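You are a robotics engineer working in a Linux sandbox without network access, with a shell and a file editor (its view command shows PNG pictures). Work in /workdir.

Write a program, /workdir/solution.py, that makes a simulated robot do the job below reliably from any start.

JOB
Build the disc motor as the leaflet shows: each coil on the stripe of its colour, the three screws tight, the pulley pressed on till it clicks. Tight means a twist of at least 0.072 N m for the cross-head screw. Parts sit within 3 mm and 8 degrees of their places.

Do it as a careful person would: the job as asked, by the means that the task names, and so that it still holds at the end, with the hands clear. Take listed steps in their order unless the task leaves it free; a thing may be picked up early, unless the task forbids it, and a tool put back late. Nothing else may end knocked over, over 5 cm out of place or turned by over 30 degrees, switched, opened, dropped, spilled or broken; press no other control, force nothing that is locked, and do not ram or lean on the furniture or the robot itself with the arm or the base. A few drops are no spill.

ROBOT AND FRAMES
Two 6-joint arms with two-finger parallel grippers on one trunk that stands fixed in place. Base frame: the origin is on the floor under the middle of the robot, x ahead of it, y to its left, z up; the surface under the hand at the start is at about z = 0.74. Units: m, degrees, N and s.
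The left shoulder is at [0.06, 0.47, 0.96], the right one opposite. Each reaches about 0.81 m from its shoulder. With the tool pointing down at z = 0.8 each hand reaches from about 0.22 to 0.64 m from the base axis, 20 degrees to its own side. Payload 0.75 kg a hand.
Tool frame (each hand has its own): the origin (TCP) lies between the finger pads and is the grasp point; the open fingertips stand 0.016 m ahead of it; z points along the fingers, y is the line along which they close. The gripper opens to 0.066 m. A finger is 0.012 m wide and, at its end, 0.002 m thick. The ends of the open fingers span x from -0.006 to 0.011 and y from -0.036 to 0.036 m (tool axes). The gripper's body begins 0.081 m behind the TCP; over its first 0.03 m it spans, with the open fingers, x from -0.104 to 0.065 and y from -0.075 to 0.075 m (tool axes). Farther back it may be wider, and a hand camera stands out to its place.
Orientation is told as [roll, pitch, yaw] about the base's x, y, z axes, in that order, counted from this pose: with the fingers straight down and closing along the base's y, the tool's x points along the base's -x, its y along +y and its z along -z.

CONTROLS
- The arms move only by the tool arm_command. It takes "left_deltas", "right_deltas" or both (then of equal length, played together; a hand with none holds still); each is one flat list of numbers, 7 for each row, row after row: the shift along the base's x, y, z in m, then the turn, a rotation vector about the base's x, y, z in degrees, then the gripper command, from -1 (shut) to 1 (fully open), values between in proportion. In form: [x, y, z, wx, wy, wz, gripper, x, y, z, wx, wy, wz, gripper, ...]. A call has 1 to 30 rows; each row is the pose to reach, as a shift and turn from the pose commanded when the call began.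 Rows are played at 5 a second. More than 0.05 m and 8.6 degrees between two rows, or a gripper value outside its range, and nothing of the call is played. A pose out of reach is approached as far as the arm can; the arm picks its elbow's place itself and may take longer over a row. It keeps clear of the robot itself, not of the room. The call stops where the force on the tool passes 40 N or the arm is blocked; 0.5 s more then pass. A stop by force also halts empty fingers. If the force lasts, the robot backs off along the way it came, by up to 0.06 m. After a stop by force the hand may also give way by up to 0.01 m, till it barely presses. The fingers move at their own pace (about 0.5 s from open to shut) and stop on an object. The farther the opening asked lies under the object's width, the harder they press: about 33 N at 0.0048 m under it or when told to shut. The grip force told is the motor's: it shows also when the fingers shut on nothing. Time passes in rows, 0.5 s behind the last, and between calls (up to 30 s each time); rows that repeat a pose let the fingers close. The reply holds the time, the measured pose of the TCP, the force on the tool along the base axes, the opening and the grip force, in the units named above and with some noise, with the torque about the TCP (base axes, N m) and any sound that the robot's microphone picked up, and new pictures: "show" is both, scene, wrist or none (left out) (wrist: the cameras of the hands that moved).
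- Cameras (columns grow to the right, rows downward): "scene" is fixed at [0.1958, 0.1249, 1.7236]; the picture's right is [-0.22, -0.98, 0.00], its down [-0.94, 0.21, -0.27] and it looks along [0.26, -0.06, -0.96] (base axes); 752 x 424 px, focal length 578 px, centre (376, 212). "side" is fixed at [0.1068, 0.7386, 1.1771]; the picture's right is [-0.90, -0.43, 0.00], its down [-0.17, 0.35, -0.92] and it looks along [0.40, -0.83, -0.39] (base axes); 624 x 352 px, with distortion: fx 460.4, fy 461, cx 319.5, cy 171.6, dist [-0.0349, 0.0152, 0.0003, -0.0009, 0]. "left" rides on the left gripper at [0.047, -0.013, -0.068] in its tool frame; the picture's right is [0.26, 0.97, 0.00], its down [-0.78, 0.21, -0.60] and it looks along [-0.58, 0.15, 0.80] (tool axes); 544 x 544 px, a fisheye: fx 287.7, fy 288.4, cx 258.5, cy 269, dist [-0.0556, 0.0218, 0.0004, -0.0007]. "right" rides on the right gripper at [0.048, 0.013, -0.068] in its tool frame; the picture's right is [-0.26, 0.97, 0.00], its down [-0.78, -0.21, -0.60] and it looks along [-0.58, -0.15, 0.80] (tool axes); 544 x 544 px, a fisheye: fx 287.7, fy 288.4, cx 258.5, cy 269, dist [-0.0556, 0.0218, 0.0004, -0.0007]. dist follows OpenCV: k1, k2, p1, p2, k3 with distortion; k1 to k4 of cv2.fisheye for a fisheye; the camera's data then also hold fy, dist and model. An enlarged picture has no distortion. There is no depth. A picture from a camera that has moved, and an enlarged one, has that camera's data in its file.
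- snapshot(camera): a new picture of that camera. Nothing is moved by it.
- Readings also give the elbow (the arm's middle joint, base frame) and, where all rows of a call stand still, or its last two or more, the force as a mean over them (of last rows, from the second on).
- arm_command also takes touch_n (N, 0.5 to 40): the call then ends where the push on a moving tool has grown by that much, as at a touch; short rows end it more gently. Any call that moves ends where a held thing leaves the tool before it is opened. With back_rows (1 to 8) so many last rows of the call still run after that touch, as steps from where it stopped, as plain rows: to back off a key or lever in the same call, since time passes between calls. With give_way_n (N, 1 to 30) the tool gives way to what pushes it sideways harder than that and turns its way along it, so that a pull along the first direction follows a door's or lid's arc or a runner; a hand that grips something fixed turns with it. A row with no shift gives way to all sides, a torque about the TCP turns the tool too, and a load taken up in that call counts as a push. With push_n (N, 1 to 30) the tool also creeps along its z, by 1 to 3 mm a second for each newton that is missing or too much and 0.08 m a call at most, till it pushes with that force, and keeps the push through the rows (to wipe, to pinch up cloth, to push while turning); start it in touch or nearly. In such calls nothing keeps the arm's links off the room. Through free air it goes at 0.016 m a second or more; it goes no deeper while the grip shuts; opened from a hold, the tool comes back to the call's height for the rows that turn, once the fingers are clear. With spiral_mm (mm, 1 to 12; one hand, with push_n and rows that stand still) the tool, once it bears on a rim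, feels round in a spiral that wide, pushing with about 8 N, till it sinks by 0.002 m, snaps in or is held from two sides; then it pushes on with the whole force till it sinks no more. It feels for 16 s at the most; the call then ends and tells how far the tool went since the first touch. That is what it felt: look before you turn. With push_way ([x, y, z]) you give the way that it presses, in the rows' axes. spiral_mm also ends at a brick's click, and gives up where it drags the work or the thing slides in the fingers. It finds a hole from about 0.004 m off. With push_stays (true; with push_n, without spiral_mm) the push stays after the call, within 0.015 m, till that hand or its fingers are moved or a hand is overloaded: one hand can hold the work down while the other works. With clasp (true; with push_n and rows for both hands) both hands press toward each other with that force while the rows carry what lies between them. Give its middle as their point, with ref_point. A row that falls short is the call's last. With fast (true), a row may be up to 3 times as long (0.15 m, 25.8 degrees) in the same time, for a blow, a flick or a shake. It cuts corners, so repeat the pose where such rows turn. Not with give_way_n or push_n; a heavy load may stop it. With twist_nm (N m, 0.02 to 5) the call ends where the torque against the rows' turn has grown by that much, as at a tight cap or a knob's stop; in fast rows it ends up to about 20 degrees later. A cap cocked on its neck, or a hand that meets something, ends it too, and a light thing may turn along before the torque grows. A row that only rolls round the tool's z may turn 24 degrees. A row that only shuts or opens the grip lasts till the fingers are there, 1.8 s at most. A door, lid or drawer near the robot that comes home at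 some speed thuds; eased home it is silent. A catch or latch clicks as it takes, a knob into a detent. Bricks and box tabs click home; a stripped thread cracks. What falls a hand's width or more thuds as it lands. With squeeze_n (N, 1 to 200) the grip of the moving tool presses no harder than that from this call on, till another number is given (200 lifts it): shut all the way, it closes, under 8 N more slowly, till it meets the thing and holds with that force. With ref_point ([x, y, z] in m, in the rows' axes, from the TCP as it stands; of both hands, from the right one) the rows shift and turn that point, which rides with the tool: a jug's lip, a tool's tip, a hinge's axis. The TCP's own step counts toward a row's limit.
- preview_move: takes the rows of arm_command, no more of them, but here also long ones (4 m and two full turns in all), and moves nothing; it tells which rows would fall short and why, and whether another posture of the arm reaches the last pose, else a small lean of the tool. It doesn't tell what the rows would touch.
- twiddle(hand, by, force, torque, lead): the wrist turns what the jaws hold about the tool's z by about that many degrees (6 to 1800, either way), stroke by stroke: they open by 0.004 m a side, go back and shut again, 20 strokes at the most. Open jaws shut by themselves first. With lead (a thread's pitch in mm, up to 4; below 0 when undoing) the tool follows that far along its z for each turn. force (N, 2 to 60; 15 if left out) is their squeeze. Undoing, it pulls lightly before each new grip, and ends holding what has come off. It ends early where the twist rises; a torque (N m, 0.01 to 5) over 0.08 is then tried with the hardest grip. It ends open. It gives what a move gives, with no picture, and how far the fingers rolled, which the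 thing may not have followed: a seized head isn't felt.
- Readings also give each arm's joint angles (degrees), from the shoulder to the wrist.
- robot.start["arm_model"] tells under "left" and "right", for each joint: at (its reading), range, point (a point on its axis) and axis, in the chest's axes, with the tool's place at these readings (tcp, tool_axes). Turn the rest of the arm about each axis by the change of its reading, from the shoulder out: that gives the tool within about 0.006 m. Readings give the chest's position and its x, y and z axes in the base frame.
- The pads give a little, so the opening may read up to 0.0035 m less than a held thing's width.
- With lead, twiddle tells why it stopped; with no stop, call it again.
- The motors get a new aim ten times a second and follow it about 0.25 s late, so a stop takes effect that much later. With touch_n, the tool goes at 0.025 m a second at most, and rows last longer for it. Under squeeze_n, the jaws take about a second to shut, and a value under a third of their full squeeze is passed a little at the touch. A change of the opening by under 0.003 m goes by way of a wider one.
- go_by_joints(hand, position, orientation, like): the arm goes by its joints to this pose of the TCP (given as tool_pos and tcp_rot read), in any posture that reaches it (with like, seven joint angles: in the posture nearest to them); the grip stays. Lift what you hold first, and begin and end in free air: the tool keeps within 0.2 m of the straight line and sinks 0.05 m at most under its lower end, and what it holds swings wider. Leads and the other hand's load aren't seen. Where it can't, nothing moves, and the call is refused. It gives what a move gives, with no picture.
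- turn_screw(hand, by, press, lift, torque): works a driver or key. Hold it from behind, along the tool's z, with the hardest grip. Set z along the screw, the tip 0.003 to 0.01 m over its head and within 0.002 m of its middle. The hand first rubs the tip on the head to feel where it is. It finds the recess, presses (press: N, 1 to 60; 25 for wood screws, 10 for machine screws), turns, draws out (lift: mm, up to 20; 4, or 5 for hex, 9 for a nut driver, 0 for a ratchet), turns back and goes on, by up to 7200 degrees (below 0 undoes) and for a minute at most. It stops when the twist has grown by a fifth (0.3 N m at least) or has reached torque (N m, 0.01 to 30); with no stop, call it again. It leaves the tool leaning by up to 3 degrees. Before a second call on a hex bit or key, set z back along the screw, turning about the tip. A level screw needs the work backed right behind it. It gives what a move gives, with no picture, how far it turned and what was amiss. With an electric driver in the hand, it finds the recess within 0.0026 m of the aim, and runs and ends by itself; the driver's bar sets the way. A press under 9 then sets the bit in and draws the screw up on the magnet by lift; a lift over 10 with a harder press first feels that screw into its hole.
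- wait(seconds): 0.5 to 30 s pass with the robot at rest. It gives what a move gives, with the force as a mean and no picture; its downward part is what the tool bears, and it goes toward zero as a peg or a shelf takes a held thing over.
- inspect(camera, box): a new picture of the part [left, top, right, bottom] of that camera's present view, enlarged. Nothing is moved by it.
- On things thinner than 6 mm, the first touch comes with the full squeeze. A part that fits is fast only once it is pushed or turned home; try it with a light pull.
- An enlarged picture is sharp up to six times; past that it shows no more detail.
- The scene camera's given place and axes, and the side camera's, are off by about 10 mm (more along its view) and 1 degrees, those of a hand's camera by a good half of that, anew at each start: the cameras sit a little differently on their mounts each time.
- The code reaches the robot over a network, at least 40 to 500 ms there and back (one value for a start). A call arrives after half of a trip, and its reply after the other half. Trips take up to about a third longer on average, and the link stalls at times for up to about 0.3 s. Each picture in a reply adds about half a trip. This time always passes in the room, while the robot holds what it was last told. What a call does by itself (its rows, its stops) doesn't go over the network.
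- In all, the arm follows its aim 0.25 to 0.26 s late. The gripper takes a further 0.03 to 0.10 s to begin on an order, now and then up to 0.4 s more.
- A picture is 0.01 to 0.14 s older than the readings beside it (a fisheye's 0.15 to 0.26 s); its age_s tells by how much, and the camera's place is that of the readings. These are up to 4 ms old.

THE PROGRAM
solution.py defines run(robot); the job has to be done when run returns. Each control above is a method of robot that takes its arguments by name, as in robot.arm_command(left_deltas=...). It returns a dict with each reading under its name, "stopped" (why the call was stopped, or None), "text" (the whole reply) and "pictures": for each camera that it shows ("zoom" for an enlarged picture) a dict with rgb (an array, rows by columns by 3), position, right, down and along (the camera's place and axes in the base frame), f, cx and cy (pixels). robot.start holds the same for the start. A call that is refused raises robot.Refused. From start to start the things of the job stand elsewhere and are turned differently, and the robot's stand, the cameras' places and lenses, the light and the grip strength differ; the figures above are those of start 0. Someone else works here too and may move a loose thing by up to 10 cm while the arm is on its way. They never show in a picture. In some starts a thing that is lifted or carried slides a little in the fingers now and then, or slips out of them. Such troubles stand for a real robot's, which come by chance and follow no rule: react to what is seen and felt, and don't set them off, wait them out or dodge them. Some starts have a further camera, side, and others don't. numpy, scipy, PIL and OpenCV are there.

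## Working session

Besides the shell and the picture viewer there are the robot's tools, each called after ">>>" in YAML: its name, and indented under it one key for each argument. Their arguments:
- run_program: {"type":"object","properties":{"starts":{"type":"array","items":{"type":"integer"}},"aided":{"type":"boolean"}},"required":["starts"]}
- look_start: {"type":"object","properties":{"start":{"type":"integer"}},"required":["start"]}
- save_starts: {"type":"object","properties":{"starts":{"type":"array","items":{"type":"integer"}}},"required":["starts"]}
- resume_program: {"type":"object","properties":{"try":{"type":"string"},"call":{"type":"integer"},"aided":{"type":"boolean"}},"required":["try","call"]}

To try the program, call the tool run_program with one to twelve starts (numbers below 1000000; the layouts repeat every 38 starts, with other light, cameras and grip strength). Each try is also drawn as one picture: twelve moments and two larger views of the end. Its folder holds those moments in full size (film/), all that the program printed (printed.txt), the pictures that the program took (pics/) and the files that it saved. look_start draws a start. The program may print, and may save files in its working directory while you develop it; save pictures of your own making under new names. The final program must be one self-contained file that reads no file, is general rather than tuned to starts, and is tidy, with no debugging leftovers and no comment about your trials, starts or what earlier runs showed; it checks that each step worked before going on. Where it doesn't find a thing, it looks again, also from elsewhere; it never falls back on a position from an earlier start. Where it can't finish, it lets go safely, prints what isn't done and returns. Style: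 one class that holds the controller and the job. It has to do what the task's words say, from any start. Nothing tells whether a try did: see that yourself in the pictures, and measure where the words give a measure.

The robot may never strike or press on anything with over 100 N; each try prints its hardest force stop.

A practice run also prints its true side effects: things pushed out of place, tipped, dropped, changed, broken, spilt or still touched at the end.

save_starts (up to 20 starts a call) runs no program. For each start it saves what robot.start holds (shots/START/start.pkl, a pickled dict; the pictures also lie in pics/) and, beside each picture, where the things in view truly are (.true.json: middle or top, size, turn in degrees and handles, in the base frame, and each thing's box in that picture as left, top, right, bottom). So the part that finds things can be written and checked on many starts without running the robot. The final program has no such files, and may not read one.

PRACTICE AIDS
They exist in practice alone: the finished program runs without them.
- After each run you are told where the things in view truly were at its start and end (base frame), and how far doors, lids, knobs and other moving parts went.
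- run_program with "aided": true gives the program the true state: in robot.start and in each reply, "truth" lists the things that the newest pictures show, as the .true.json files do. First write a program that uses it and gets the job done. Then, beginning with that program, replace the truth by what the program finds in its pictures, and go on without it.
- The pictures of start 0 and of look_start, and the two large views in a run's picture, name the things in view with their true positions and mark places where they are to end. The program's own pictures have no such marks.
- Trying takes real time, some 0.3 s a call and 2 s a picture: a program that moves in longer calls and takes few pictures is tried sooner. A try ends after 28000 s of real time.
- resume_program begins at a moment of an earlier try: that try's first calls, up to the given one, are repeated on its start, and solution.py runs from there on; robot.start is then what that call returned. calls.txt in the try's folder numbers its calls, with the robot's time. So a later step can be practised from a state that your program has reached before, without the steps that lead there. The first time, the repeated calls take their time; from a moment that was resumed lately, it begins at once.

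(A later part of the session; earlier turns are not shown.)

```bash
cd /workdir; cat src/a_geom.py src/b_view.py src/c_arm.py
```

```text
"""Builds the disc motor of the leaflet with two soft-jointed arms and the cameras on their hands.

Lengths are in mm, angles in degrees (those of joints in radians); poses are 4 x 4 matrices.
"""
import math
from itertools import product
from types import SimpleNamespace as Record

import cv2
import numpy as np
from scipy.optimize import least_squares
from scipy.spatial import ConvexHull, cKDTree
from scipy.spatial.transform import Rotation

# ---------------------------------------------------------------------------------------------------- geometry

X, Y, UP = np.eye(3)


def unit(v):
    v = np.asarray(v, float)
    return v / np.maximum(np.linalg.norm(v, axis=-1, keepdims=True), 1e-12)


def span(a, b):
    """The level distance between two points."""
    return math.hypot(a[0] - b[0], a[1] - b[1])


def turn(axis, degrees):
    return cv2.Rodrigues(unit(axis) * math.radians(degrees))[0]


def pose(rot=None, at=(0, 0, 0)):
    out = np.eye(4)
    if rot is not None:
        out[:3, :3] = rot
    out[:3, 3] = at
    return out


def spun(degrees, at=(0, 0, 0)):
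    return pose(turn(UP, degrees), at)


def inv(t):
    return pose(t[:3, :3].T, -t[:3, :3].T @ t[:3, 3])


def apply(t, points):
    return np.asarray(points, float) @ t[:3, :3].T + t[:3, 3]


def shifted(t, by):
    return pose(t[:3, :3], t[:3, 3] + by)


def nudge(t, d):
    """The pose shifted by d[:3] and turned about its own origin by the rotation vector d[3:] (radians)."""
    return pose(cv2.Rodrigues(np.array(d[3:], float))[0] @ t[:3, :3], t[:3, 3] + d[:3])


def offset(a, b):
    """The six numbers d for which nudge(b, d) is a."""
    return np.r_[a[:3, 3] - b[:3, 3], Rotation.from_matrix(a[:3, :3] @ b[:3, :3].T).as_rotvec()]


def angle(a, b):
    return math.degrees(math.acos(np.clip(unit(a) @ unit(b), -1, 1)))


def swing(a, b):
    """The least rotation that takes direction a to direction b."""
    axis = np.cross(unit(a), unit(b))
    return turn(axis if np.linalg.norm(axis) > 1e-9 else np.cross(a, (0.3, 0.8, 0.5)), angle(a, b))


def heading(v):
    return math.degrees(math.atan2(v[1], v[0]))


def polar(radius, degrees, z=0.0):
    return np.array([radius * math.cos(math.radians(degrees)), radius * math.sin(math.radians(degrees)), z])


def wrap(degrees, period=360.0):
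    return (degrees + period / 2) % period - period / 2


def ramp(x, lo, hi):
    return np.clip((x - lo) / (hi - lo), 0, 1)


def grid_of(x, y, z):
    return np.stack(np.broadcast_arrays(x[:, None], y[None], z), -1).astype(float)


def around(at, step, steps):
    """The pose shifted to the points of a level grid that reaches so many steps to all sides."""
    return [shifted(at, (step * i, step * j, 0)) for i, j in product(range(-steps, steps + 1), repeat=2)]


def firmness(shift, degrees, axes=np.eye(3)):
    """Information matrix of a pose that is known to these spreads (one number, or one for each of the axes)."""
    both = np.kron(np.eye(2), axes)
    return both @ np.diag(np.r_[np.ones(3) / np.square(shift), np.ones(3) / np.square(np.radians(degrees))]) @ both.T


# ---------------------------------------------------------------------------------------------------- pictures

ANY, RED, YELLOW, BLUE, ORANGE, BRASS, DARK, WIRE, PLAIN, GREEN = range(10)


def make_view(picture, white):
    """A picture with its lens, the told place of its camera and the believed one. White is the board's colour."""
    u, _, vt = np.linalg.svd(np.c_[picture["right"], picture["down"], picture["along"]])
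    told = pose(u @ vt, np.array(picture["position"]) * 1000)
    rgb = np.array(picture["rgb"], np.float32)
    return Record(rgb=cv2.GaussianBlur(rgb, (0, 0), 0.8), told=told, at=told, white=white, screens=np.zeros((0, 3, 3)),
                  focal=np.array([picture["f"], picture.get("fy", picture["f"])], float),
                  centre=np.array([picture["cx"], picture["cy"]], float) - 0.5, size=np.array(rgb.shape[1::-1]),
                  fisheye=picture.get("model") == "fisheye", dist=np.r_[picture.get("dist", []), np.zeros(4)][:4])


def view_with(view, **changes):
    return Record(**{**vars(view), **changes})


def bend(view, r):
    k, square = view.dist, r * r
    return r * (1 + square * (k[0] + square * (k[1] + square * (k[2] + square * k[3])))) if view.fisheye else r


def project(view, points):
    c = (np.asarray(points, float) - view.at[:3, 3]) @ view.at[:3, :3]
    side = np.maximum(np.hypot(c[..., 0], c[..., 1]), 1e-9)
    r = np.arctan2(side, c[..., 2]) if view.fisheye else side / np.maximum(c[..., 2], 1e-3)
    return c[..., :2] * (bend(view, np.minimum(r, 1.8)) / side)[..., None] * view.focal + view.centre


def rays(view, pixels):
    q = (np.asarray(pixels, float) - view.centre) / view.focal
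    r = seen = np.maximum(np.linalg.norm(q, axis=-1), 1e-9)
    for _ in range(5):
        r = r * seen / bend(view, r)
    theta = r if view.fisheye else np.arctan(r)
    return np.concatenate([q * (np.sin(theta) / seen)[..., None], np.cos(theta)[..., None]], -1) @ view.at[:3, :3].T


def on_level(view, pixels, z):
    d = rays(view, pixels)
    return view.at[:3, 3] + d * ((z - view.at[2, 3]) / np.minimum(d[..., 2], -1e-3))[..., None]


def in_frame(view, pixels, margin=4):
    inside = np.all((pixels >= margin) & (pixels <= view.size - 1 - margin), axis=-1)
    if view.fisheye:
        inside &= np.linalg.norm(pixels - view.centre, axis=-1) < view.focal[0] - margin
    return inside


def sample(image, pixels):
    """The image's values at a two-dimensional array of pixels."""
    return cv2.remap(image, np.asarray(pixels, np.float32), None, cv2.INTER_LINEAR, borderMode=cv2.BORDER_REPLICATE)


def suits(rgb, paint):
    """How well colours (1 is the board's grey) suit a paint, from 0 to 1."""
    r, g, b = rgb[..., 0], rgb[..., 1], rgb[..., 2]
    top = np.maximum(np.maximum(r, g), b) + 0.05
    if paint == RED:
        return ramp((r - g) / top, 0.2, 0.42) * ramp((g - b) / top, 0.22, 0.1)
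    if paint == YELLOW:
        return ramp((g - b) / top, 0.15, 0.4) * ramp(g / (r + 0.02), 0.62, 0.72) * ramp(r / (g + 0.02), 0.8, 0.95)
    if paint == BLUE:
        return ramp((b - g) / top, 0.12, 0.3) * ramp((b - r) / top, 0.2, 0.4)
    if paint == ORANGE:
        return ramp((r - g) / top, 0.22, 0.36) * ramp((g - b) / top, 0.12, 0.22)
    if paint == BRASS:
        return ramp((g - b) / top, 0.15, 0.35)
    if paint == DARK:
        return ramp(top, 0.95, 0.65) * ramp((g - r) / top, 0.45, 0.25)
    if paint == WIRE:
        return ramp((g - b) / top, 0.05, 0.2) * ramp((r - g) / top, 0.05, 0.22)
    if paint == PLAIN:
        return ramp((top - np.minimum(np.minimum(r, g), b)) / top, 0.42, 0.25)
    if paint == GREEN:
        return ramp((g - r) / top, 0.3, 0.5) * ramp((b - r) / top, 0.2, 0.4) * ramp((b - g) / top, 0.25, 0.1)
    return np.ones_like(r)


# ---------------------------------------------------------------------------------------------------- shapes


def ring(radius, z, n=32, at=(0, 0), half=(99, 99)):
    """Points on a level circle, cut off by a rectangle of the given half sizes."""
    a = np.arange(n) * 2 * np.pi / n
    way = np.c_[np.cos(a), np.sin(a)]
    reach = np.minimum(radius, (np.array(half) / np.maximum(abs(way), 1e-9)).min(1))
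    return np.c_[at[:2] + reach[:, None] * way, np.full(n, float(z))]


def oblong(x0, x1, y0, y1, z):
    return np.array([[x0, y0, z], [x1, y0, z], [x1, y1, z], [x0, y1, z]], float)


def surface(faces=(), paint=ANY):
    """A shape: painted triangles, and edges with the normals and paints of the faces on their two sides."""
    faces = np.reshape(faces, (-1, 3, 3))
    faces = faces[np.linalg.norm(np.cross(faces[:, 1] - faces[:, 0], faces[:, 2] - faces[:, 0]), axis=1) > 1e-6]
    return Record(faces=faces, paint=np.full(len(faces), paint), ends=np.zeros((0, 2, 3)), normals=np.zeros((0, 2, 3)),
                  sides=np.zeros((0, 2), int), sharp=np.zeros(0, bool))


def edges(a, b, normals, sides, sharp):
    keep, out = np.linalg.norm(a - b, axis=1) > 1e-6, surface()
    out.ends, out.normals = np.stack([a, b], 1)[keep], np.stack(normals, 1)[keep]
    out.sides, out.sharp = np.tile(sides, (keep.sum(), 1)), np.broadcast_to(sharp, keep.shape)[keep]
    return out


def joined(*shapes):
    return Record(**{key: np.concatenate([getattr(s, key) for s in shapes]) for key in vars(shapes[0])})


def placed(shape, t):
    return Record(**{**vars(shape), "faces": apply(t, shape.faces), "ends": apply(t, shape.ends),
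                     "normals": shape.normals @ t[:3, :3].T})


def loft(rings, paints, quiet=()):
    """Rings run anticlockwise, from the underside round the outside to the top; quiet ones show only in outline."""
    v = np.array(rings, float)
    w = np.roll(v, -1, axis=1)
    normal = unit(np.cross(w[1:] - v[:-1], v[1:] - w[:-1]))
    paints, pieces = np.broadcast_to(paints, len(v) - 1), []
    for k, paint in enumerate(paints):
        pieces.append(surface([np.stack([v[k], w[k], w[k + 1]], 1), np.stack([v[k], w[k + 1], v[k + 1]], 1)], paint))
        before = np.roll(normal[k], 1, axis=0)
        crease = (before * normal[k]).sum(1)
        if crease.min() < 0.99999:
            pieces.append(edges(v[k], v[k + 1], (before, normal[k]), (paint, paint), crease < 0.5))
    for k in range(len(v)):
        lo, hi = max(k - 1, 0), min(k, len(v) - 2)
        pieces.append(edges(v[k], w[k], (normal[hi], normal[lo]), (paints[hi], paints[lo]), k not in quiet))
    return joined(*pieces)


def lathe(profile, paints, n=32, at=(0, 0), quiet=(0,)):
    return loft([ring(r, z, n, at) for r, z in profile], paints, quiet)


def block(x0, x1, y0, y1, z0, z1, paint=ANY):
    x, y = (x0 + x1) / 2, (y0 + y1) / 2
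    return loft([oblong(x, x, y, y, z0), oblong(x0, x1, y0, y1, z0), oblong(x0, x1, y0, y1, z1), oblong(x, x, y, y, z1)],
                paint)


def mark(v, paint, around):
    """A flat four-cornered mark on a surface that faces up."""
    up = np.tile(UP, (4, 1))
    return joined(surface([v[[0, 1, 2]], v[[0, 2, 3]]], paint), edges(v, np.roll(v, -1, 0), (up, up), (paint, around), True))


def outline(shape, eye, step):
    """Points about a step apart on the edges that an eye may see, as edge numbers and shares of their length."""
    sight = unit(eye - shape.ends.mean(1))
    facing = np.einsum("ikj,ij->ik", shape.normals, sight)
    used = np.flatnonzero((facing[:, 0] * facing[:, 1] < 0) | (shape.sharp & (facing.min(1) > 0.08)))
    length = np.linalg.norm(np.cross(shape.ends[used, 1] - shape.ends[used, 0], sight[used]), axis=1)
    run = np.r_[0, np.cumsum(length)]
    marks = np.arange(step / 2, run[-1], step)
    k = np.searchsorted(run, marks) - 1
    return used[k], (marks - run[k]) / length[k]


def cast(faces, eye, ways):
    """For each ray from the eye, the distance to the first face that it meets, and that face's number."""
    a, b, c = (faces[:, k] - eye for k in range(3))
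    normal = np.cross(b - a, c - a)
    level = (a * normal).sum(1)
    front = np.flatnonzero(level < 0)
    a, b, c, normal, level = a[front], b[front], c[front], normal[front], level[front]
    inside = np.ones((len(ways), len(front)), bool)
    for p, q in ((a, b), (b, c), (c, a)):
        inside &= ways.astype(np.float32) @ unit(np.cross(p, q)).T.astype(np.float32) <= 1e-7
    i, j = np.nonzero(inside)
    reach = level[j] / np.minimum((ways[i] * normal[j]).sum(1), -1e-12)
    order = np.argsort(-reach)
    far, hit = np.full(len(ways), np.inf), np.zeros(len(ways), int)
    far[i[order]], hit[i[order]] = reach[order], front[j[order]]
    return far, hit


def unhidden(faces, eye, points):
    far = np.linalg.norm(points - eye, axis=1)
    return cast(faces, eye, (points - eye) / far[:, None])[0] > far - 0.6


# ---------------------------------------------------------------------------------------------------- fitting


def trace(shape, at, view, search, count):
    """Points on the edges of a shape as a view should show them, each with the steps in colour found across it."""
    eye = apply(inv(at), view.at[:3, 3])
    edge, share = outline(shape, eye, 0.5)
    along = shape.ends[edge, 1] - shape.ends[edge, 0]
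    local = shape.ends[edge, 0] + share[:, None] * along
    pixels = project(view, apply(at, local))
    keep = np.flatnonzero(in_frame(view, pixels))
    keep = keep[np.linspace(0, len(keep) - 1, min(len(keep), int(1.6 * count))).astype(int)]
    keep = keep[unhidden(np.r_[shape.faces, apply(inv(at), view.screens)], eye, local[keep])]
    if len(keep) < 8:
        return None
    edge, local, pixels = edge[keep], local[keep], pixels[keep]
    along = unit(project(view, apply(at, local + 0.05 * unit(along[keep]))) - pixels)
    across = np.c_[along[:, 1], -along[:, 0]]
    steps = np.arange(-search - 4, search + 5)
    grid = pixels[:, None] + steps[None, :, None] * across[:, None]
    profile = sum(sample(view.rgb, grid + k * along[:, None]) for k in (-1.5, 0, 1.5)) / 3
    slope = (profile[:, 2:] - profile[:, :-2]) / np.sqrt((profile[:, 1:-1].mean(2, keepdims=True) + 25) / 125)
    grey = slope.mean(2)
    step = np.sqrt(grey ** 2 + 2 * ((slope - grey[..., None]) ** 2).mean(2))
    left, mid, right = step[:, 2:-4], step[:, 3:-3], step[:, 4:-2]
    peak = (mid >= left) & (mid > right)
    found = steps[4:-4] + np.where(peak, 0.5 * (left - right) / np.minimum(left - 2 * mid + right, -1e-6), 0)
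    strength = np.where(peak, mid ** 2 / (mid ** 2 + 64), 0)
    sides = np.where(np.einsum("ikj,ij->ik", shape.normals[edge], eye - local) > 0, shape.sides[edge], ANY)
    odds = np.ones_like(strength)
    for k, part in enumerate((profile[:, 7:-1], profile[:, 1:-7])):
        for paint in set(sides[:, k]) - {ANY}:
            odds[sides[:, k] == paint] *= suits(part[sides[:, k] == paint] / view.white, paint)
    return Record(view=view, edge=edge, share=share[keep], local=local, pixels=pixels, across=across, found=found,
                  search=search, strength=strength * (0.15 + 0.85 * odds))


def pulls(traced, at, spread):
    """How strongly each step in colour draws its point when the shape is at this pose, and how far off it is."""
    moved = ((project(traced.view, apply(at, traced.local)) - traced.pixels) * traced.across).sum(1)
    miss = traced.found - moved[:, None]
    return traced.strength * np.exp(-0.5 * (miss / spread) ** 2), miss


def slopes(traced, at):
    points = apply(at, traced.local)
    moved = project(traced.view, points + 0.01 * np.r_[np.zeros((1, 3)), np.eye(3)][:, None])
    d = ((moved[1:] - moved[0]) * traced.across).sum(2).T * 100
    return np.c_[d, np.cross(points - at[:3, 3], d)]


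def fit(shape, guess, views, firm, searches, count=200, prior=None):
    """The pose at which a shape's edges lie on those in the views, held by a prior. Searches tells, pass by pass,
    how many mm from the guess they are looked for."""
    at, prior = guess, guess if prior is None else prior
    for search in searches:
        traces = [trace(shape, at, view, int(np.clip(search * view.focal[0] / np.linalg.norm(at[:3, 3] - view.at[:3, 3]), 3, 60)),
                        count) for view in views]
        traces = [t for t in traces if t]
        if not traces:
            return Record(at=guess, score=0.0, count=0, info=np.zeros((6, 6)))
        rates = [slopes(t, at) for t in traces]
        for share in np.geomspace(1 / 2, 1 / 7, 6):
            info, push = np.zeros((6, 6)), np.zeros(6)
            for traced, rate in zip(traces, rates):
                spread = max(0.8, traced.search * share)
                pull, miss = pulls(traced, at, spread)
                total = pull.sum(1)
                weighted = rate.T / (total + 0.15) * min(1.0, 120 / len(total)) / spread ** 2
                info += weighted * total @ rate
                push += weighted @ (pull * miss).sum(1)
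            at = nudge(at, np.linalg.solve(info + firm, push + firm @ offset(prior, at)))
    support = np.concatenate([pulls(t, at, max(1.0, t.search / 7))[0].max(1) for t in traces])
    return Record(at=at, score=support.mean(), count=len(support), info=info)


def likeness(shape, at, view):
    """How well the colours in a view suit a shape's paints inside its outline, and stop there."""
    pixels = project(view, apply(at, shape.faces[:, 0]))
    middle, half = (pixels.max(0) + pixels.min(0)) / 2, np.ptp(pixels, axis=0) * 0.6
    pixels = middle + half * grid_of(np.linspace(-1, 1, 20), np.linspace(-1, 1, 20), 0)[..., :2]
    rgb, ways = sample(view.rgb, pixels).reshape(-1, 3) / view.white, rays(view, pixels).reshape(-1, 3)
    far, hit = cast(apply(at, shape.faces), view.at[:3, 3], ways)
    seen = cast(view.screens, view.at[:3, 3], ways)[0] >= np.minimum(far, np.linalg.norm(at[:3, 3] - view.at[:3, 3]))
    good, count = 0.0, 10.0
    for paint in set(shape.paint) - {ANY}:
        inside, suited = seen & np.isfinite(far) & (shape.paint[hit] == paint), suits(rgb, paint)
        good += suited[inside].sum()
        count += inside.sum() + suited[seen & np.isinf(far)].sum() * (paint not in (PLAIN, DARK))
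    return good / count


def best_fit(shape, guesses, views, firm, searches, count=200, merit=None):
    """Fits many guesses roughly, and fewer and fewer of them more finely. Firm may be a function of the guess, and merit
    gives a fit its score where the edges alone shouldn't."""
    tries = [Record(prior=guess, at=guess, firm=firm(guess) if callable(firm) else firm) for guess in guesses]
    for search in searches:
        rough = count if search == searches[-1] else count // 2
        for one in tries:
            vars(one).update(vars(fit(shape, one.at, views, one.firm, (search,), rough, one.prior)))
            one.score = merit(one) if merit and views else one.score
        tries = sorted(tries, key=lambda one: -one.score)[:max(2, len(tries) // 2)]
    return tries[0]
# ---------------------------------------------------------------------------------------------------- arms

JOINT_AXES = np.eye(3)[[2, 1, 1, 0, 1, 0]]  # azimuth, shoulder, elbow, forearm roll, wrist pitch, wrist roll
JOINT_RANGE = np.radians([[-170, -175, 0, -172, -100, -173], [170, -9.5, 162, 172, 124, 173]])
FLANGE = np.array([[0.0, 0, 1], [0, 1, 0], [-1, 0, 0]])
FINGERS_DOWN = np.diag([-1.0, 1, -1])
# Spreads of what the readings don't tell: the zero of each joint, the arm's foot and the camera's mount.
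DOUBT = np.r_[np.radians([0.3, 0.6, 0.6, 2, 2, 2]), 25, 25, 8, np.radians([1.2, 1.2, 4]), 7, 7, 7, np.radians([0.7] * 3)]
TIP = np.array([3.0, 0, 16])  # the middle of the fingertips in the tool's frame
OPEN = 66.0


def make_arm(hand, start):
    model = start["arm_model"][hand]
    shoulder, elbow, wrist = (np.array(model["point"][k]) * 1000 for k in (1, 3, 5))
    links = np.linalg.norm([elbow - shoulder, wrist - elbow, np.array(model["tcp"]) * 1000 - wrist], axis=1)
    read = read_pose(start, hand)
    return Record(hand=hand, shoulder=shoulder + np.array(start["chest position"]) * 1000, links=links,
                  errors=np.zeros(len(DOUBT)), sightings=[], camera=inv(read) @ make_view(start["pictures"][hand], 1).told,
                  white=np.full(3, 110.0), read=read, angles=start[hand + "_joint angles"], aim=read, sag=np.zeros(6),
                  opening=OPEN, gap=OPEN, held=None, hold=None)


def read_pose(reply, hand):
    rot = Rotation.from_euler("xyz", reply[hand + "_tcp_rot"], degrees=True).as_matrix()
    return pose(rot @ FINGERS_DOWN, np.array(reply[hand + "_tool_pos"]) * 1000)


def frames(arm, q):
    """The tool's pose as it would be read, and a point and the direction of each joint's axis."""
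    rot, at, points, axes = np.eye(3), arm.shoulder, [], []
    for turned, axis, link in zip(q, JOINT_AXES, (0, arm.links[0], arm.links[1], 0, 0, arm.links[2])):
        points.append(at)
        axes.append(rot @ axis)
        rot = rot @ cv2.Rodrigues(axis * turned)[0]
        at = at + rot[:, 0] * link
    return pose(rot @ FLANGE, at), np.array(points), np.array(axes)


def joints(arm, tool):
    a, b, c = arm.links
    w = tool[:3, 3] - c * tool[:3, 2] - arm.shoulder
    d = min(np.linalg.norm(w), a + b - 1e-3)
    azimuth = math.atan2(w[1], w[0])
    lift = -math.atan2(w[2], math.hypot(w[0], w[1])) - math.acos(max(-1, min(1, (a * a + d * d - b * b) / (2 * a * d))))
    elbow = math.acos(max(-1, min(1, (d * d - a * a - b * b) / (2 * a * b))))
    ca, sa, ce, se = math.cos(azimuth), math.sin(azimuth), math.cos(lift + elbow), math.sin(lift + elbow)
    m = np.array([[ca * ce, sa * ce, -se], [-sa, ca, 0], [ca * se, sa * se, ce]]) @ tool[:3, :3] @ FLANGE.T
    return np.array([azimuth, lift, elbow, math.atan2(m[1, 0], -m[2, 0]), math.acos(max(-1, min(1, m[0, 0]))),
                     math.atan2(m[0, 1], m[0, 2])])


def footing(arm, errors):
    return nudge(pose(None, arm.shoulder), errors[6:12]) @ pose(None, -arm.shoulder)


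def true_tool(arm, q, errors=None):
    """Where the tool is when the joints read q."""
    errors = arm.errors if errors is None else errors
    return footing(arm, errors) @ frames(arm, q + errors[:6])[0]


def true_camera(arm, errors=None):
    """The camera's pose in the tool's frame."""
    return nudge(arm.camera, (arm.errors if errors is None else errors)[12:])


def joints_for(arm, tool):
    """What the joints read when the tool truly is at this pose."""
    return joints(arm, inv(footing(arm, arm.errors)) @ tool) - arm.errors[:6]


def tool_of(arm):
    return true_tool(arm, joints(arm, arm.read))


def aim_for(arm, q, way=0.0):
    """The pose to command for joint readings q: against gravity, and against friction in joints that move some way."""
    reach = span(frames(arm, q)[0][:3, 3], arm.shoulder)
    sag, friction = (0, -0.0023 * reach, -0.48, 0, 0, 0), (0.08, 0.2 + 0.0013 * reach, 0.42, 0.18, 0.26, 0.15)
    return frames(arm, q + arm.sag + np.radians(sag) + np.radians(friction) * way)[0]


def freedom(q):
    """By about how many degrees the joints are inside the range in which the arm moves well, clear of the trunk."""
    _, lift, elbow, roll, pitch, spin = np.degrees(q)
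    ahead = 303 * (math.cos(q[1]) + math.cos(q[1] + q[2])) * math.cos(q[0])
    return min(-lift - 10, lift + 150, elbow - 14, 147 - elbow, 97 - abs(roll), pitch - 10, 117 - pitch, 167 - abs(spin),
               (ahead - 140) / 6)


def strain(q):
    """How awkward a posture is for fine work."""
    _, lift, elbow, roll, pitch, spin = np.degrees(q)
    return ((max(0, 60 - elbow) / 17) ** 2 + (max(0, 35 - pitch) / 12) ** 2 + (roll / 45) ** 2 + (spin / 150) ** 4
            + (max(0, lift + 16) / 5) ** 2)


def tool_axes(azimuth, tilt, spin=0.0):
    """A tool that points down, leans its fingers by tilt towards the azimuth and is spun about its own axis."""
    return turn(UP, azimuth) @ turn(Y, -tilt) @ FINGERS_DOWN @ turn(UP, spin)


def calibrate(arm):
    """Finds the errors that best explain all sightings of the base and of the hand's own fingers."""
    def misses(scaled):
        errors = scaled * DOUBT
        camera = true_camera(arm, errors)
        return np.concatenate([scaled] + [
            s.weight @ offset((np.eye(4) if s.q is None else true_tool(arm, s.q, errors)) @ camera @ s.seen, s.truth)
            for s in arm.sightings])
    arm.errors = least_squares(misses, arm.errors / DOUBT, loss="soft_l1", f_scale=2.5, max_nfev=8).x * DOUBT


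def register(arm, view):
    """Places a view of the hand's camera, and the fingers that hide parts of it, by the arm's present calibration."""
    view.tool = true_tool(arm, view.q)
    view.at, view.white = view.tool @ true_camera(arm) @ view.lens, arm.white
    view.screens = apply(view.tool, finger_shape(view.gap, whole=True).faces)
    return view


def sighting(view, found, truth, slack, q=None):
    """A fitted pose as the camera saw it, weighted by the fit's own spread and a slack on top of it."""
    spread = np.linalg.inv(found.info + np.eye(6) * 1e-6) * 4 + np.linalg.inv(slack)
    return Record(q=q, seen=view.lens @ inv(view.at) @ found.at, truth=truth, weight=np.linalg.cholesky(np.linalg.inv(spread)).T)
```

```bash
cd /workdir; cat src/d_kit.py src/e_room.py src/e_set.py
```

```text
# ---------------------------------------------------------------------------------------------------- the kit

TABLE, BOARD = 740.0, 749.0
POSTS, CORES = (0, 120, 240), (30, 90, 150, 210, 270, 330)


def finger_shape(gap, whole=False):
    """Both fingers in the tool's frame: their straight ends, or all that they may hide."""
    rings = [(-17.5, 17.3, 4.5, 21.7, -28), (-1.5, 8.5, 0.05, 1.8, 16.1), (3, 3, 1, 1, 16.1)]
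    if whole:
        rings = [(-38, 30, 7, 33, -84), (-27, 33, 5, 32, -50)] + [(-20, 20, 3.5, 23.5, -28), (-2.3, 9.3, -0.4, 2.4, 16.7),
                                                                  (3, 3, 1, 1, 16.7)]
    return joined(*(loft([oblong(x0, x1, *sorted([side * (gap / 2 + y0), side * (gap / 2 + y1)]), z)
                          for x0, x1, y0, y1, z in rings], DARK, (0,)) for side in (-1, 1)))


def base_shape(stripes=(ANY,) * 6):
    pieces = [lathe([(75, 0), (74.7, 12), (16.2, 12), (15.2, 11), (15.2, 7), (6.9, 7), (6.9, 0)], PLAIN, 64, quiet=(0, 6))]
    for way in POSTS:
        pieces.append(lathe([(7, 12), (7, 60), (4.75, 60), (4.75, 62.4), (4.15, 63), (2.7, 63), (2.7, 50)], PLAIN, 20,
                            polar(64, way), (2, 3, 6)))
    for way, paint in zip(CORES, stripes):
        core = loft([oblong(38 - h, 38 + h, -h, h, z) for h, z in ((3.7, 12), (3.7, 28), (2.5, 30.3), (0, 30.3))], ANY)
        pieces.append(placed(joined(core, mark(oblong(27, 72, -8, 8, 12.15), paint, PLAIN)), spun(way)))
    return joined(*pieces)


def coil_shape(paint):
    def flange(z, bevel=0.0):
        return ring(13.94 - bevel, z, 24, half=(13 - bevel, 11.93 - bevel))
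    bore = [ring(9, z, 24, half=(4.13, 4.13)) for z in (9.28, -9.28)]
    rings = bore + [flange(-9.28, 0.4), flange(-8.88), flange(-8.1), ring(10, -8.1, 24), ring(10, 8.1, 24), flange(8.1),
                    flange(8.88), flange(9.28, 0.4)] + bore[:1]
    hole = oblong(-4.13, 4.13, -4.13, 4.13, 9.45)
    strip = joined(mark(oblong(-11.83, 11.83, -5.22, 5.22, 9.43), PLAIN, paint), surface([hole[[0, 1, 2]], hole[[0, 2, 3]]]))
    return joined(loft(rings, [paint] * 5 + [WIRE] + [paint] * 3 + [ANY], (0, 2, 3, 4, 5, 6, 7, 8, 9)), strip)


def bearing_shape():
    half = [(4.96, 4), (5.44, 4.5), (7.85, 4.5), (12.4, 4.5), (14.4, 4.5), (15, 3.9)]
    paints = [ANY, ANY, DARK, ANY, ANY]
    return lathe(half[:1] + [(r, -z) for r, z in half] + half[::-1], [ANY] + paints + [ANY] + paints[::-1])


def sleeve_shape():
    half = [(5.12, 5.9), (5.75, 6.55), (8.6, 6.55), (9, 6.15)]
    return lathe(half[:1] + [(r, -z) for r, z in half] + half[::-1], BRASS, 24)


def pulley_shape():
    half = [(4, 8), (16, 8), (16, 5), (13.2, 1.2)]
    return lathe(half[:1] + [(r, -z) for r, z in half] + half[::-1], ORANGE)


HEAD = [(4.52, 5.8), (4.52, 8.2), (4.2, 9.25), (3.65, 9.85), (2.89, 9.85), (0, 7)]


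def screw_shape():
    return lathe([(0, -10), (2, -10), (2.5, -9.5), (2.5, 5.8)] + HEAD, ANY, 24, quiet=(0, 2, 3, 5, 6, 9))


def head_shape():
    return lathe([(0, 5.8)] + HEAD, ANY, 24, quiet=(0, 2, 3, 6))


def rotor_shape():
    shaft = lathe([(0, -31), (3.2, -31), (4.2, -30), (4.2, -22), (8, -22), (8, -4), (50, -4), (50, 0), (10.7, 0),
                   (10.7, 11.4), (4.2, 11.4), (4.2, 34.4), (3.8, 34.9), (3.8, 52), (2.8, 53), (0, 53)],
                  [ANY] * 5 + [DARK] * 3 + [ANY] * 7, 40, quiet=(0, 15))
    return joined(shaft, *(lathe([(9.1, 0), (9.1, 1), (0, 1)], ANY, 16, polar(38.1, 45 * k)) for k in range(8)))


def lug_shape():
    """One of the plate's arms, from the underside of its hole."""
    ways = np.r_[np.linspace(-131, 131, 20), 160, 200]
    hole, mouth, rim = (np.array([polar(radius, way) for way in ways]) for radius in (3, 3.41, 10.55))
    rim[-2:] = (-45, 7.97, 0), (-45, -7.97, 0)
    return loft([hole + 5.3 * UP, hole + 3.2 * UP, rim + 0.01 * UP, rim + 5.7 * UP, mouth + 5.7 * UP, hole + 5.3 * UP], PLAIN, (0, 5))


def plate_shape():
    hub = lathe([(10.5, 3), (10.5, 0), (21.9, 0), (21.9, 9.9), (15.8, 9.9), (15.2, 9.2), (15.2, 3), (10.5, 3)], PLAIN,
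                quiet=(0, 5, 6))
    return joined(hub, *(placed(lug_shape(), spun(way, polar(64, way))) for way in POSTS))


def post_top_shape():
    """A post with the plate's arm on it."""
    return joined(lug_shape(), lathe([(7, -48), (7, 0)], PLAIN, 20, quiet=(0, 1)),
                  lathe([(4, 3), (2.77, 3), (2.77, -5)], ANY, 20, quiet=(0, 2)))


def holder_shape():
    """The screwdriver's holder, from the middle of the screwdriver in it."""
    return lathe([(0, -48), (14, -48), (14, -3), (4.05, -3), (4.05, -30)], [PLAIN] * 3 + [ANY], 24, quiet=(0, 4))


def driver_shape():
    """The screwdriver, tip down, from the middle of its length. Its blades lie along x and y."""
    way = ring(1, 0)
    squarish = way / (abs(way) ** 2.72).sum(1, keepdims=True) ** (1 / 2.72) * (1.05, 1, 1)
    shaft = [way * r + UP * z for r, z in ((0, -46.4), (1, -46.4), (3, -42.7), (3, -31.5), (3, -3.2))]
    handle = [squarish * r + UP * z for r, z in ((11.6, -3.2), (13.1, -1.2), (12.2, 3.8), (12.2, 7.4), (13.5, 11), (15.3, 17),
                                                 (15.95, 25), (16, 39.3), (15.2, 42.3), (9.7, 45.9), (0, 47.9))]
    return loft(shaft + handle, [ANY, DARK, DARK, ANY] + [RED] * 4 + [DARK] * 4 + [RED] * 3, (0, 1, 2, 5, 6, 7, 9, 10, 11, 13, 14, 15))


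BOARD_EDGES = (-170, 110, -285, 285)  # in the frame of the base


def board_shape():
    x0, x1, y0, y1 = BOARD_EDGES
    return loft([oblong(x0, x1, y0, y1, TABLE - BOARD), oblong(x0, x1, y0, y1, 0), oblong(0, 0, 0, 0, 0)], [ANY, PLAIN])


def fixtures_shape():
    """What stands on the board: the base's nest, and the pegs and holders of the parts and of the screwdriver."""
    pegs = [(*polar(82.6, way)[:2], 6.5, 10.7) for way in (60, -60, 150, -150)]
    pegs += [(-87.1, y, 4.5, 10.6) for y in (-16.6, 16.6)] + [(-130, 50, 3.8, 7.6), (-130, -10, 2.8, 7.6)]
    pegs += [(-125, y, 8, 8) for y in (-83, -115, -147)] + [(x, y, 3.6, 9.5) for x in (10, 65) for y in (136, 187.5, 239)]
    pegs += [(x, 115, r, z) for x in (-65, -125) for r, z in ((9, 7.5), (4, 14))] + [(25, -190, 14, 14), (25, -190, 9.5, 19)]
    pegs += [(-90, 214.5, 17, 16.5), (-115, -235, 14, 45)]
    return joined(block(-95, -74, -11.5, 11.5, 0, 10), *(lathe([(r, 0), (r, z), (0, z)], ANY, 16, (x, y)) for x, y, r, z in pegs))


def leaflet_shape():
    """The leaflet on its stand, from the middle of its foot."""
    return loft([oblong(-3, 160, -214, 214, 0), oblong(-3, 160, -214, 214, 7), oblong(146, 160, -214, 214, 272),
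                 oblong(150, 150, 0, 0, 272)], ANY)


def off_board(base, points):
    """How far points lie outside the board's outline; below zero, inside it."""
    x0, x1, y0, y1 = BOARD_EDGES
    p = apply(inv(base), points)
    return np.maximum(np.maximum(x0 - p[..., 0], p[..., 0] - x1), np.maximum(y0 - p[..., 1], p[..., 1] - y1))


def ground(base, points, margin=0.0):
    return np.where(off_board(base, points) < margin, BOARD, TABLE)


# ---------------------------------------------------------------------------------------------------- clearance


def hull(points):
    """A convex solid: its corners and the planes of its faces."""
    found = ConvexHull(points)
    return Record(corners=np.asarray(points, float)[found.vertices], planes=np.unique(found.equations.round(4), axis=0))


def dots(shape, step):
    """Points about a step apart on those faces of a shape that don't look down."""
    a, b, c = shape.faces.transpose(1, 0, 2)
    normal = np.cross(b - a, c - a)
    area = np.linalg.norm(normal, axis=1) / 2 * (unit(normal)[:, 2] > -0.9)
    chance = np.random.default_rng(0)
    k = chance.choice(len(area), int(6 * area.sum() / step ** 2), p=area / area.sum())
    u, v = np.sort(chance.random((2, len(k), 1)), axis=0)
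    points = np.r_[a, a[k] * u + b[k] * (v - u) + c[k] * (1 - v)]
    return points[np.unique(np.round(points / step), axis=0, return_index=True)[1]]


def prism(corners, half):
    """A convex solid with these corners in x and z that reaches so far to both sides in y."""
    return hull([(x, y, z) for x, z in corners for y in (-half, half)])


FINGER_END = hull(np.r_[oblong(-1.5, 8.5, 0, 1.8, 16.1), oblong(-17.5, 17.3, 4.5, 21.7, -28)])
FINGER_ROOT = hull(np.r_[oblong(-17.5, 17.3, 4.5, 21.7, -28), oblong(-26, 31, 6, 31, -48), oblong(-24, 28, 6, 36, -84)])
BODY = [prism([(-24, -81), (27, -81), (32, -200), (-32, -200)], 74),
        prism([(24, -72), (57, -66), (66, -78), (52, -91), (24, -88)], 26),
        prism([(-24, -108), (-93, -90), (-107, -114), (-66, -136), (-24, -132)], 27)]


def distance(solid, points):
    """About how far the nearest of the points is from a convex solid; below zero, inside it."""
    return (points @ solid.planes[:, :3].T + solid.planes[:, 3]).max(1).min(initial=99.0)


def clearance(base, obstacles, tool, gap, load=None):
    """How near the fingertips, and how near the rest of the hand or its load, come to the obstacles or the ground."""
    near = apply(inv(tool), obstacles[np.abs(obstacles - tool[:3, 3]).max(1) < 200])
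    folded = np.c_[near[:, 0], np.abs(near[:, 1]) - gap / 2, near[:, 2]]

    def above(corners):
        points = apply(tool, corners)
        return (points[:, 2] - ground(base, points, 1.0)).min()

    def finger(solid):
        corners = solid.corners + (0, gap / 2, 0)
        return min(distance(solid, folded), above(np.r_[corners, corners * (1, -1, 1)]))

    rest = [finger(FINGER_ROOT)] + [min(distance(s, near), above(s.corners)) for s in BODY + ([load] if load else [])]
    return finger(FINGER_END), min(rest)


def cheapest(options, extra, patience):
    """The option that costs least once an extra, which is slow to reckon, is added; the likeliest are tried first."""
    best = Record(cost=math.inf)
    for option in sorted(options, key=lambda option: option.cost)[:patience]:
        if option.cost >= best.cost:
            break
        cost = option.cost + extra(option)
        if cost < best.cost:
            best = Record(**{**vars(option), "cost": cost})
    return best


# ---------------------------------------------------------------------------------------------------- the parts


FLIP = pose(turn(X, 180))


def make_grip(way, point, width, depth, cost=0.0):
    """The fingers close on a point of a part, along its y turned by way, and their tips reach that deep past it. A point
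    under the part's middle is taken from below."""
    down = FINGERS_DOWN if point[2] > 0 else np.eye(3)
    return Record(at=pose(turn(UP, way) @ down, point), width=width, depth=depth, cost=cost)


def end_grips(height, width, *depths):
    return [make_grip(0, (0, 0, side * height), width, depth, k) for side in (1, -1) for k, depth in enumerate(depths)]


def holding(grip, pitch, slant=0, twist=0):
    """The tool's pose in the part's frame, pitched about the line along which the fingers close. The part comes round
    from a slant or a twist of that line as they shut."""
    return grip.at @ pose(turn(UP, twist) @ turn(X, slant) @ turn(Y, pitch)) @ pose(None, UP * grip.depth - TIP)


def make_kind(name, shape, paint, grips, **traits):
    """A kind of part. It fits its place again after a turn by period (0: by any angle) and, if it flips, upside down.
    It shows as a blob of some radius at one of some heights, in its homes or loose; it may lean, lie, and be spun in ways
    that look different. Let go at a tilt of up to rights, it falls upright. Taken up, it has to rise straight through
    some heights."""
    corners = shape.faces.reshape(-1, 3)
    usual = dict(period=0, flips=False, lies=False, lean=28, spins=(0,), heights=(9,), homes=(), sure=0.42, pitches=60, rights=33,
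                 rises=(0,))
    return Record(name=name, shape=shape, paint=paint, grips=grips, dots=dots(shape, 2.5), foot=corners[:, 2].min(),
                  hull=hull(np.unique(corners.round(2), axis=0)), top=corners[:, 2].max(),
                  radius=np.linalg.norm(corners, axis=1).max(), **{**usual, **traits})


COIL_GRIPS = [make_grip(way, (0, 0, height), width, 8, cost) for height in (8.6, -8.6)
              for way, width, cost in ((0, 23.8, 0), (90, 26, 0.3), (50, 27.9, 1.5), (130, 27.9, 1.5))]
COILS = {paint: make_kind(name + " coil", coil_shape(paint), paint, COIL_GRIPS, period=180, lies=True, spins=(0, 45, 90, 135),
                          blob=13, heights=(12,)) for paint, name in ((RED, "red"), (YELLOW, "yellow"), (BLUE, "blue"))}
BEARING = make_kind("bearing", bearing_shape(), ANY, end_grips(2.5, 30, 2.5, 1), flips=True, lean=18, blob=15,
                    homes=[spun(0, (x, 115, 12)) for x in (-65, -125)], pitches=45)
SLEEVE = make_kind("sleeve", sleeve_shape(), BRASS, end_grips(1.5, 18, 3.5), flips=True, lies=True, blob=9)
PULLEY = make_kind("pulley", pulley_shape(), ORANGE, end_grips(6.5, 32, 7), flips=True, lies=True, blob=16, heights=(13,))
SCREW = make_kind("screw", screw_shape(), ANY, [make_grip(0, (0, 0, 7.6), 9.2, 3), make_grip(0, (0, 0, 7.6), 9.2, 1.2, 1),
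                                                make_grip(0, (0, 0, -6), 5, 3, 3)],
                  lies=True, lean=60, blob=6, heights=(4, 16), pitches=85, rights=3)
ROTOR = make_kind("rotor", rotor_shape(), DARK, [make_grip(0, (0, 0, 44), 7.6, 6)], lean=24, spins=(0, 22), blob=50,
                  heights=(31,), homes=[spun(0, (-90, 214.5, 38))], pitches=55, rights=3)
PLATE = make_kind("plate", plate_shape(), ANY, [make_grip(way, (38, 0, 2.7), 15.8, 4) for way in (0, 180)], period=120, lean=7,
                  spins=range(0, 120, 20), blob=30, heights=(7,), homes=[spun(0, (25, -190, 14))], sure=0.3, pitches=45, rights=8)
DRIVER = make_kind("screwdriver", driver_shape(), ANY, [make_grip(way, (0, 0, 28), width, 10, cost) for way, width, cost in
                                                       ((0, 32.2, 0), (90, 35.5, 1), (45, 36.5, 5), (135, 36.5, 5))],
                   period=180, lies=True, lean=4, blob=17, heights=(90, 16), homes=[spun(9.5, (-115, -235, 48))], rights=-1,
                   rises=(0, 60))
KIT = [DRIVER, ROTOR, PLATE, BEARING, BEARING, PULLEY, *COILS.values(), *COILS.values(), SLEEVE, SCREW, SCREW, SCREW]


def make_slot(name, kind, seat, entry, until, hover=12, mouth=None):
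    """A part's place in the base's frame. The part enters it entry higher, is brought to hover over that, and may be let
    go until higher than its place. A narrow one is found by the shape round its mouth."""
    return Record(name=name, kind=kind, seat=seat, entry=entry, until=until, hover=hover, mouth=mouth, thing=None, run=0.0,
                  cross=None, bitten=False, turned=0.0, fast=False)


THREAD = 2180  # degrees by which a screw turns from where its thread takes to where its head bears


def leaflet_steps(stripes):
    """The places of the parts, step by step."""
    return [[make_slot("the lower bearing", BEARING, spun(0, UP * 11.5), 5, 3)],
            [make_slot("the %s at %d degrees" % (COILS[paint].name, way), COILS[paint], spun(way + 90, polar(38, way, 21.3)), 18.3, 5)
             for way, paint in zip(CORES, stripes)],
            [make_slot("the rotor", ROTOR, spun(0, UP * 38.3), 9, 2)],
            [make_slot("the sleeve", SLEEVE, spun(0, UP * 56.2), 41.6, 12)],
            [make_slot("the plate", PLATE, spun(0, UP * 60), 3, 1, 33)],
            [make_slot("the screw at %d degrees" % way, SCREW, spun(way, polar(64, way, 60)), 15.9, 9, mouth=post_top_shape())
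             for way in POSTS],
            [make_slot("the upper bearing", BEARING, spun(0, UP * 68.1), 27.7, 4.4)],
            [make_slot("the pulley", PULLEY, spun(0, UP * 83.5), 15.8, 3)]]


def right_way_up(kind, at, up=UP):
    return at @ FLIP if kind.flips and at[:3, 2] @ up < 0 else at


def turns(kind):
    return range(0, 360, kind.period or 15)


def lined_up(kind, seat, at):
    """Of the poses in which a part fits a seat, the one that is turned least from its present pose."""
    local = inv(seat) @ at
    yaw = heading(swing(local[:3, 2], UP) @ local[:3, 0])
    return seat @ spun(yaw - wrap(yaw, kind.period) if kind.period else yaw)


def resting(base, kind, rot, point):
    """The pose, with these axes and over this point, in which a part touches the board or the table."""
    corners = kind.hull.corners @ rot.T + (point[0], point[1], 0)
    return pose(rot, (point[0], point[1], (ground(base, corners) - corners[:, 2]).max()))


def flattened(at):
    """The nearest pose in which a part stands or lies flat."""
    axis = at[:3, 2]
    return pose(swing(axis, axis * (UP if abs(axis[2]) > 0.7 else (1, 1, 0))) @ at[:3, :3], at[:3, 3])


def settled(base, kind, at):
    """The pose that a part falls into when it is let go on the ground."""
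    return resting(base, kind, flattened(right_way_up(kind, at))[:3, :3], at[:3, 3])


def misfit(kind, at, seat):
    """How high a part is over its seat, how far beside it, and by how many degrees it is turned from it."""
    d = offset(at, lined_up(kind, seat, at))
    return d[2], math.hypot(d[0], d[1]), math.degrees(np.linalg.norm(d[3:]))
```

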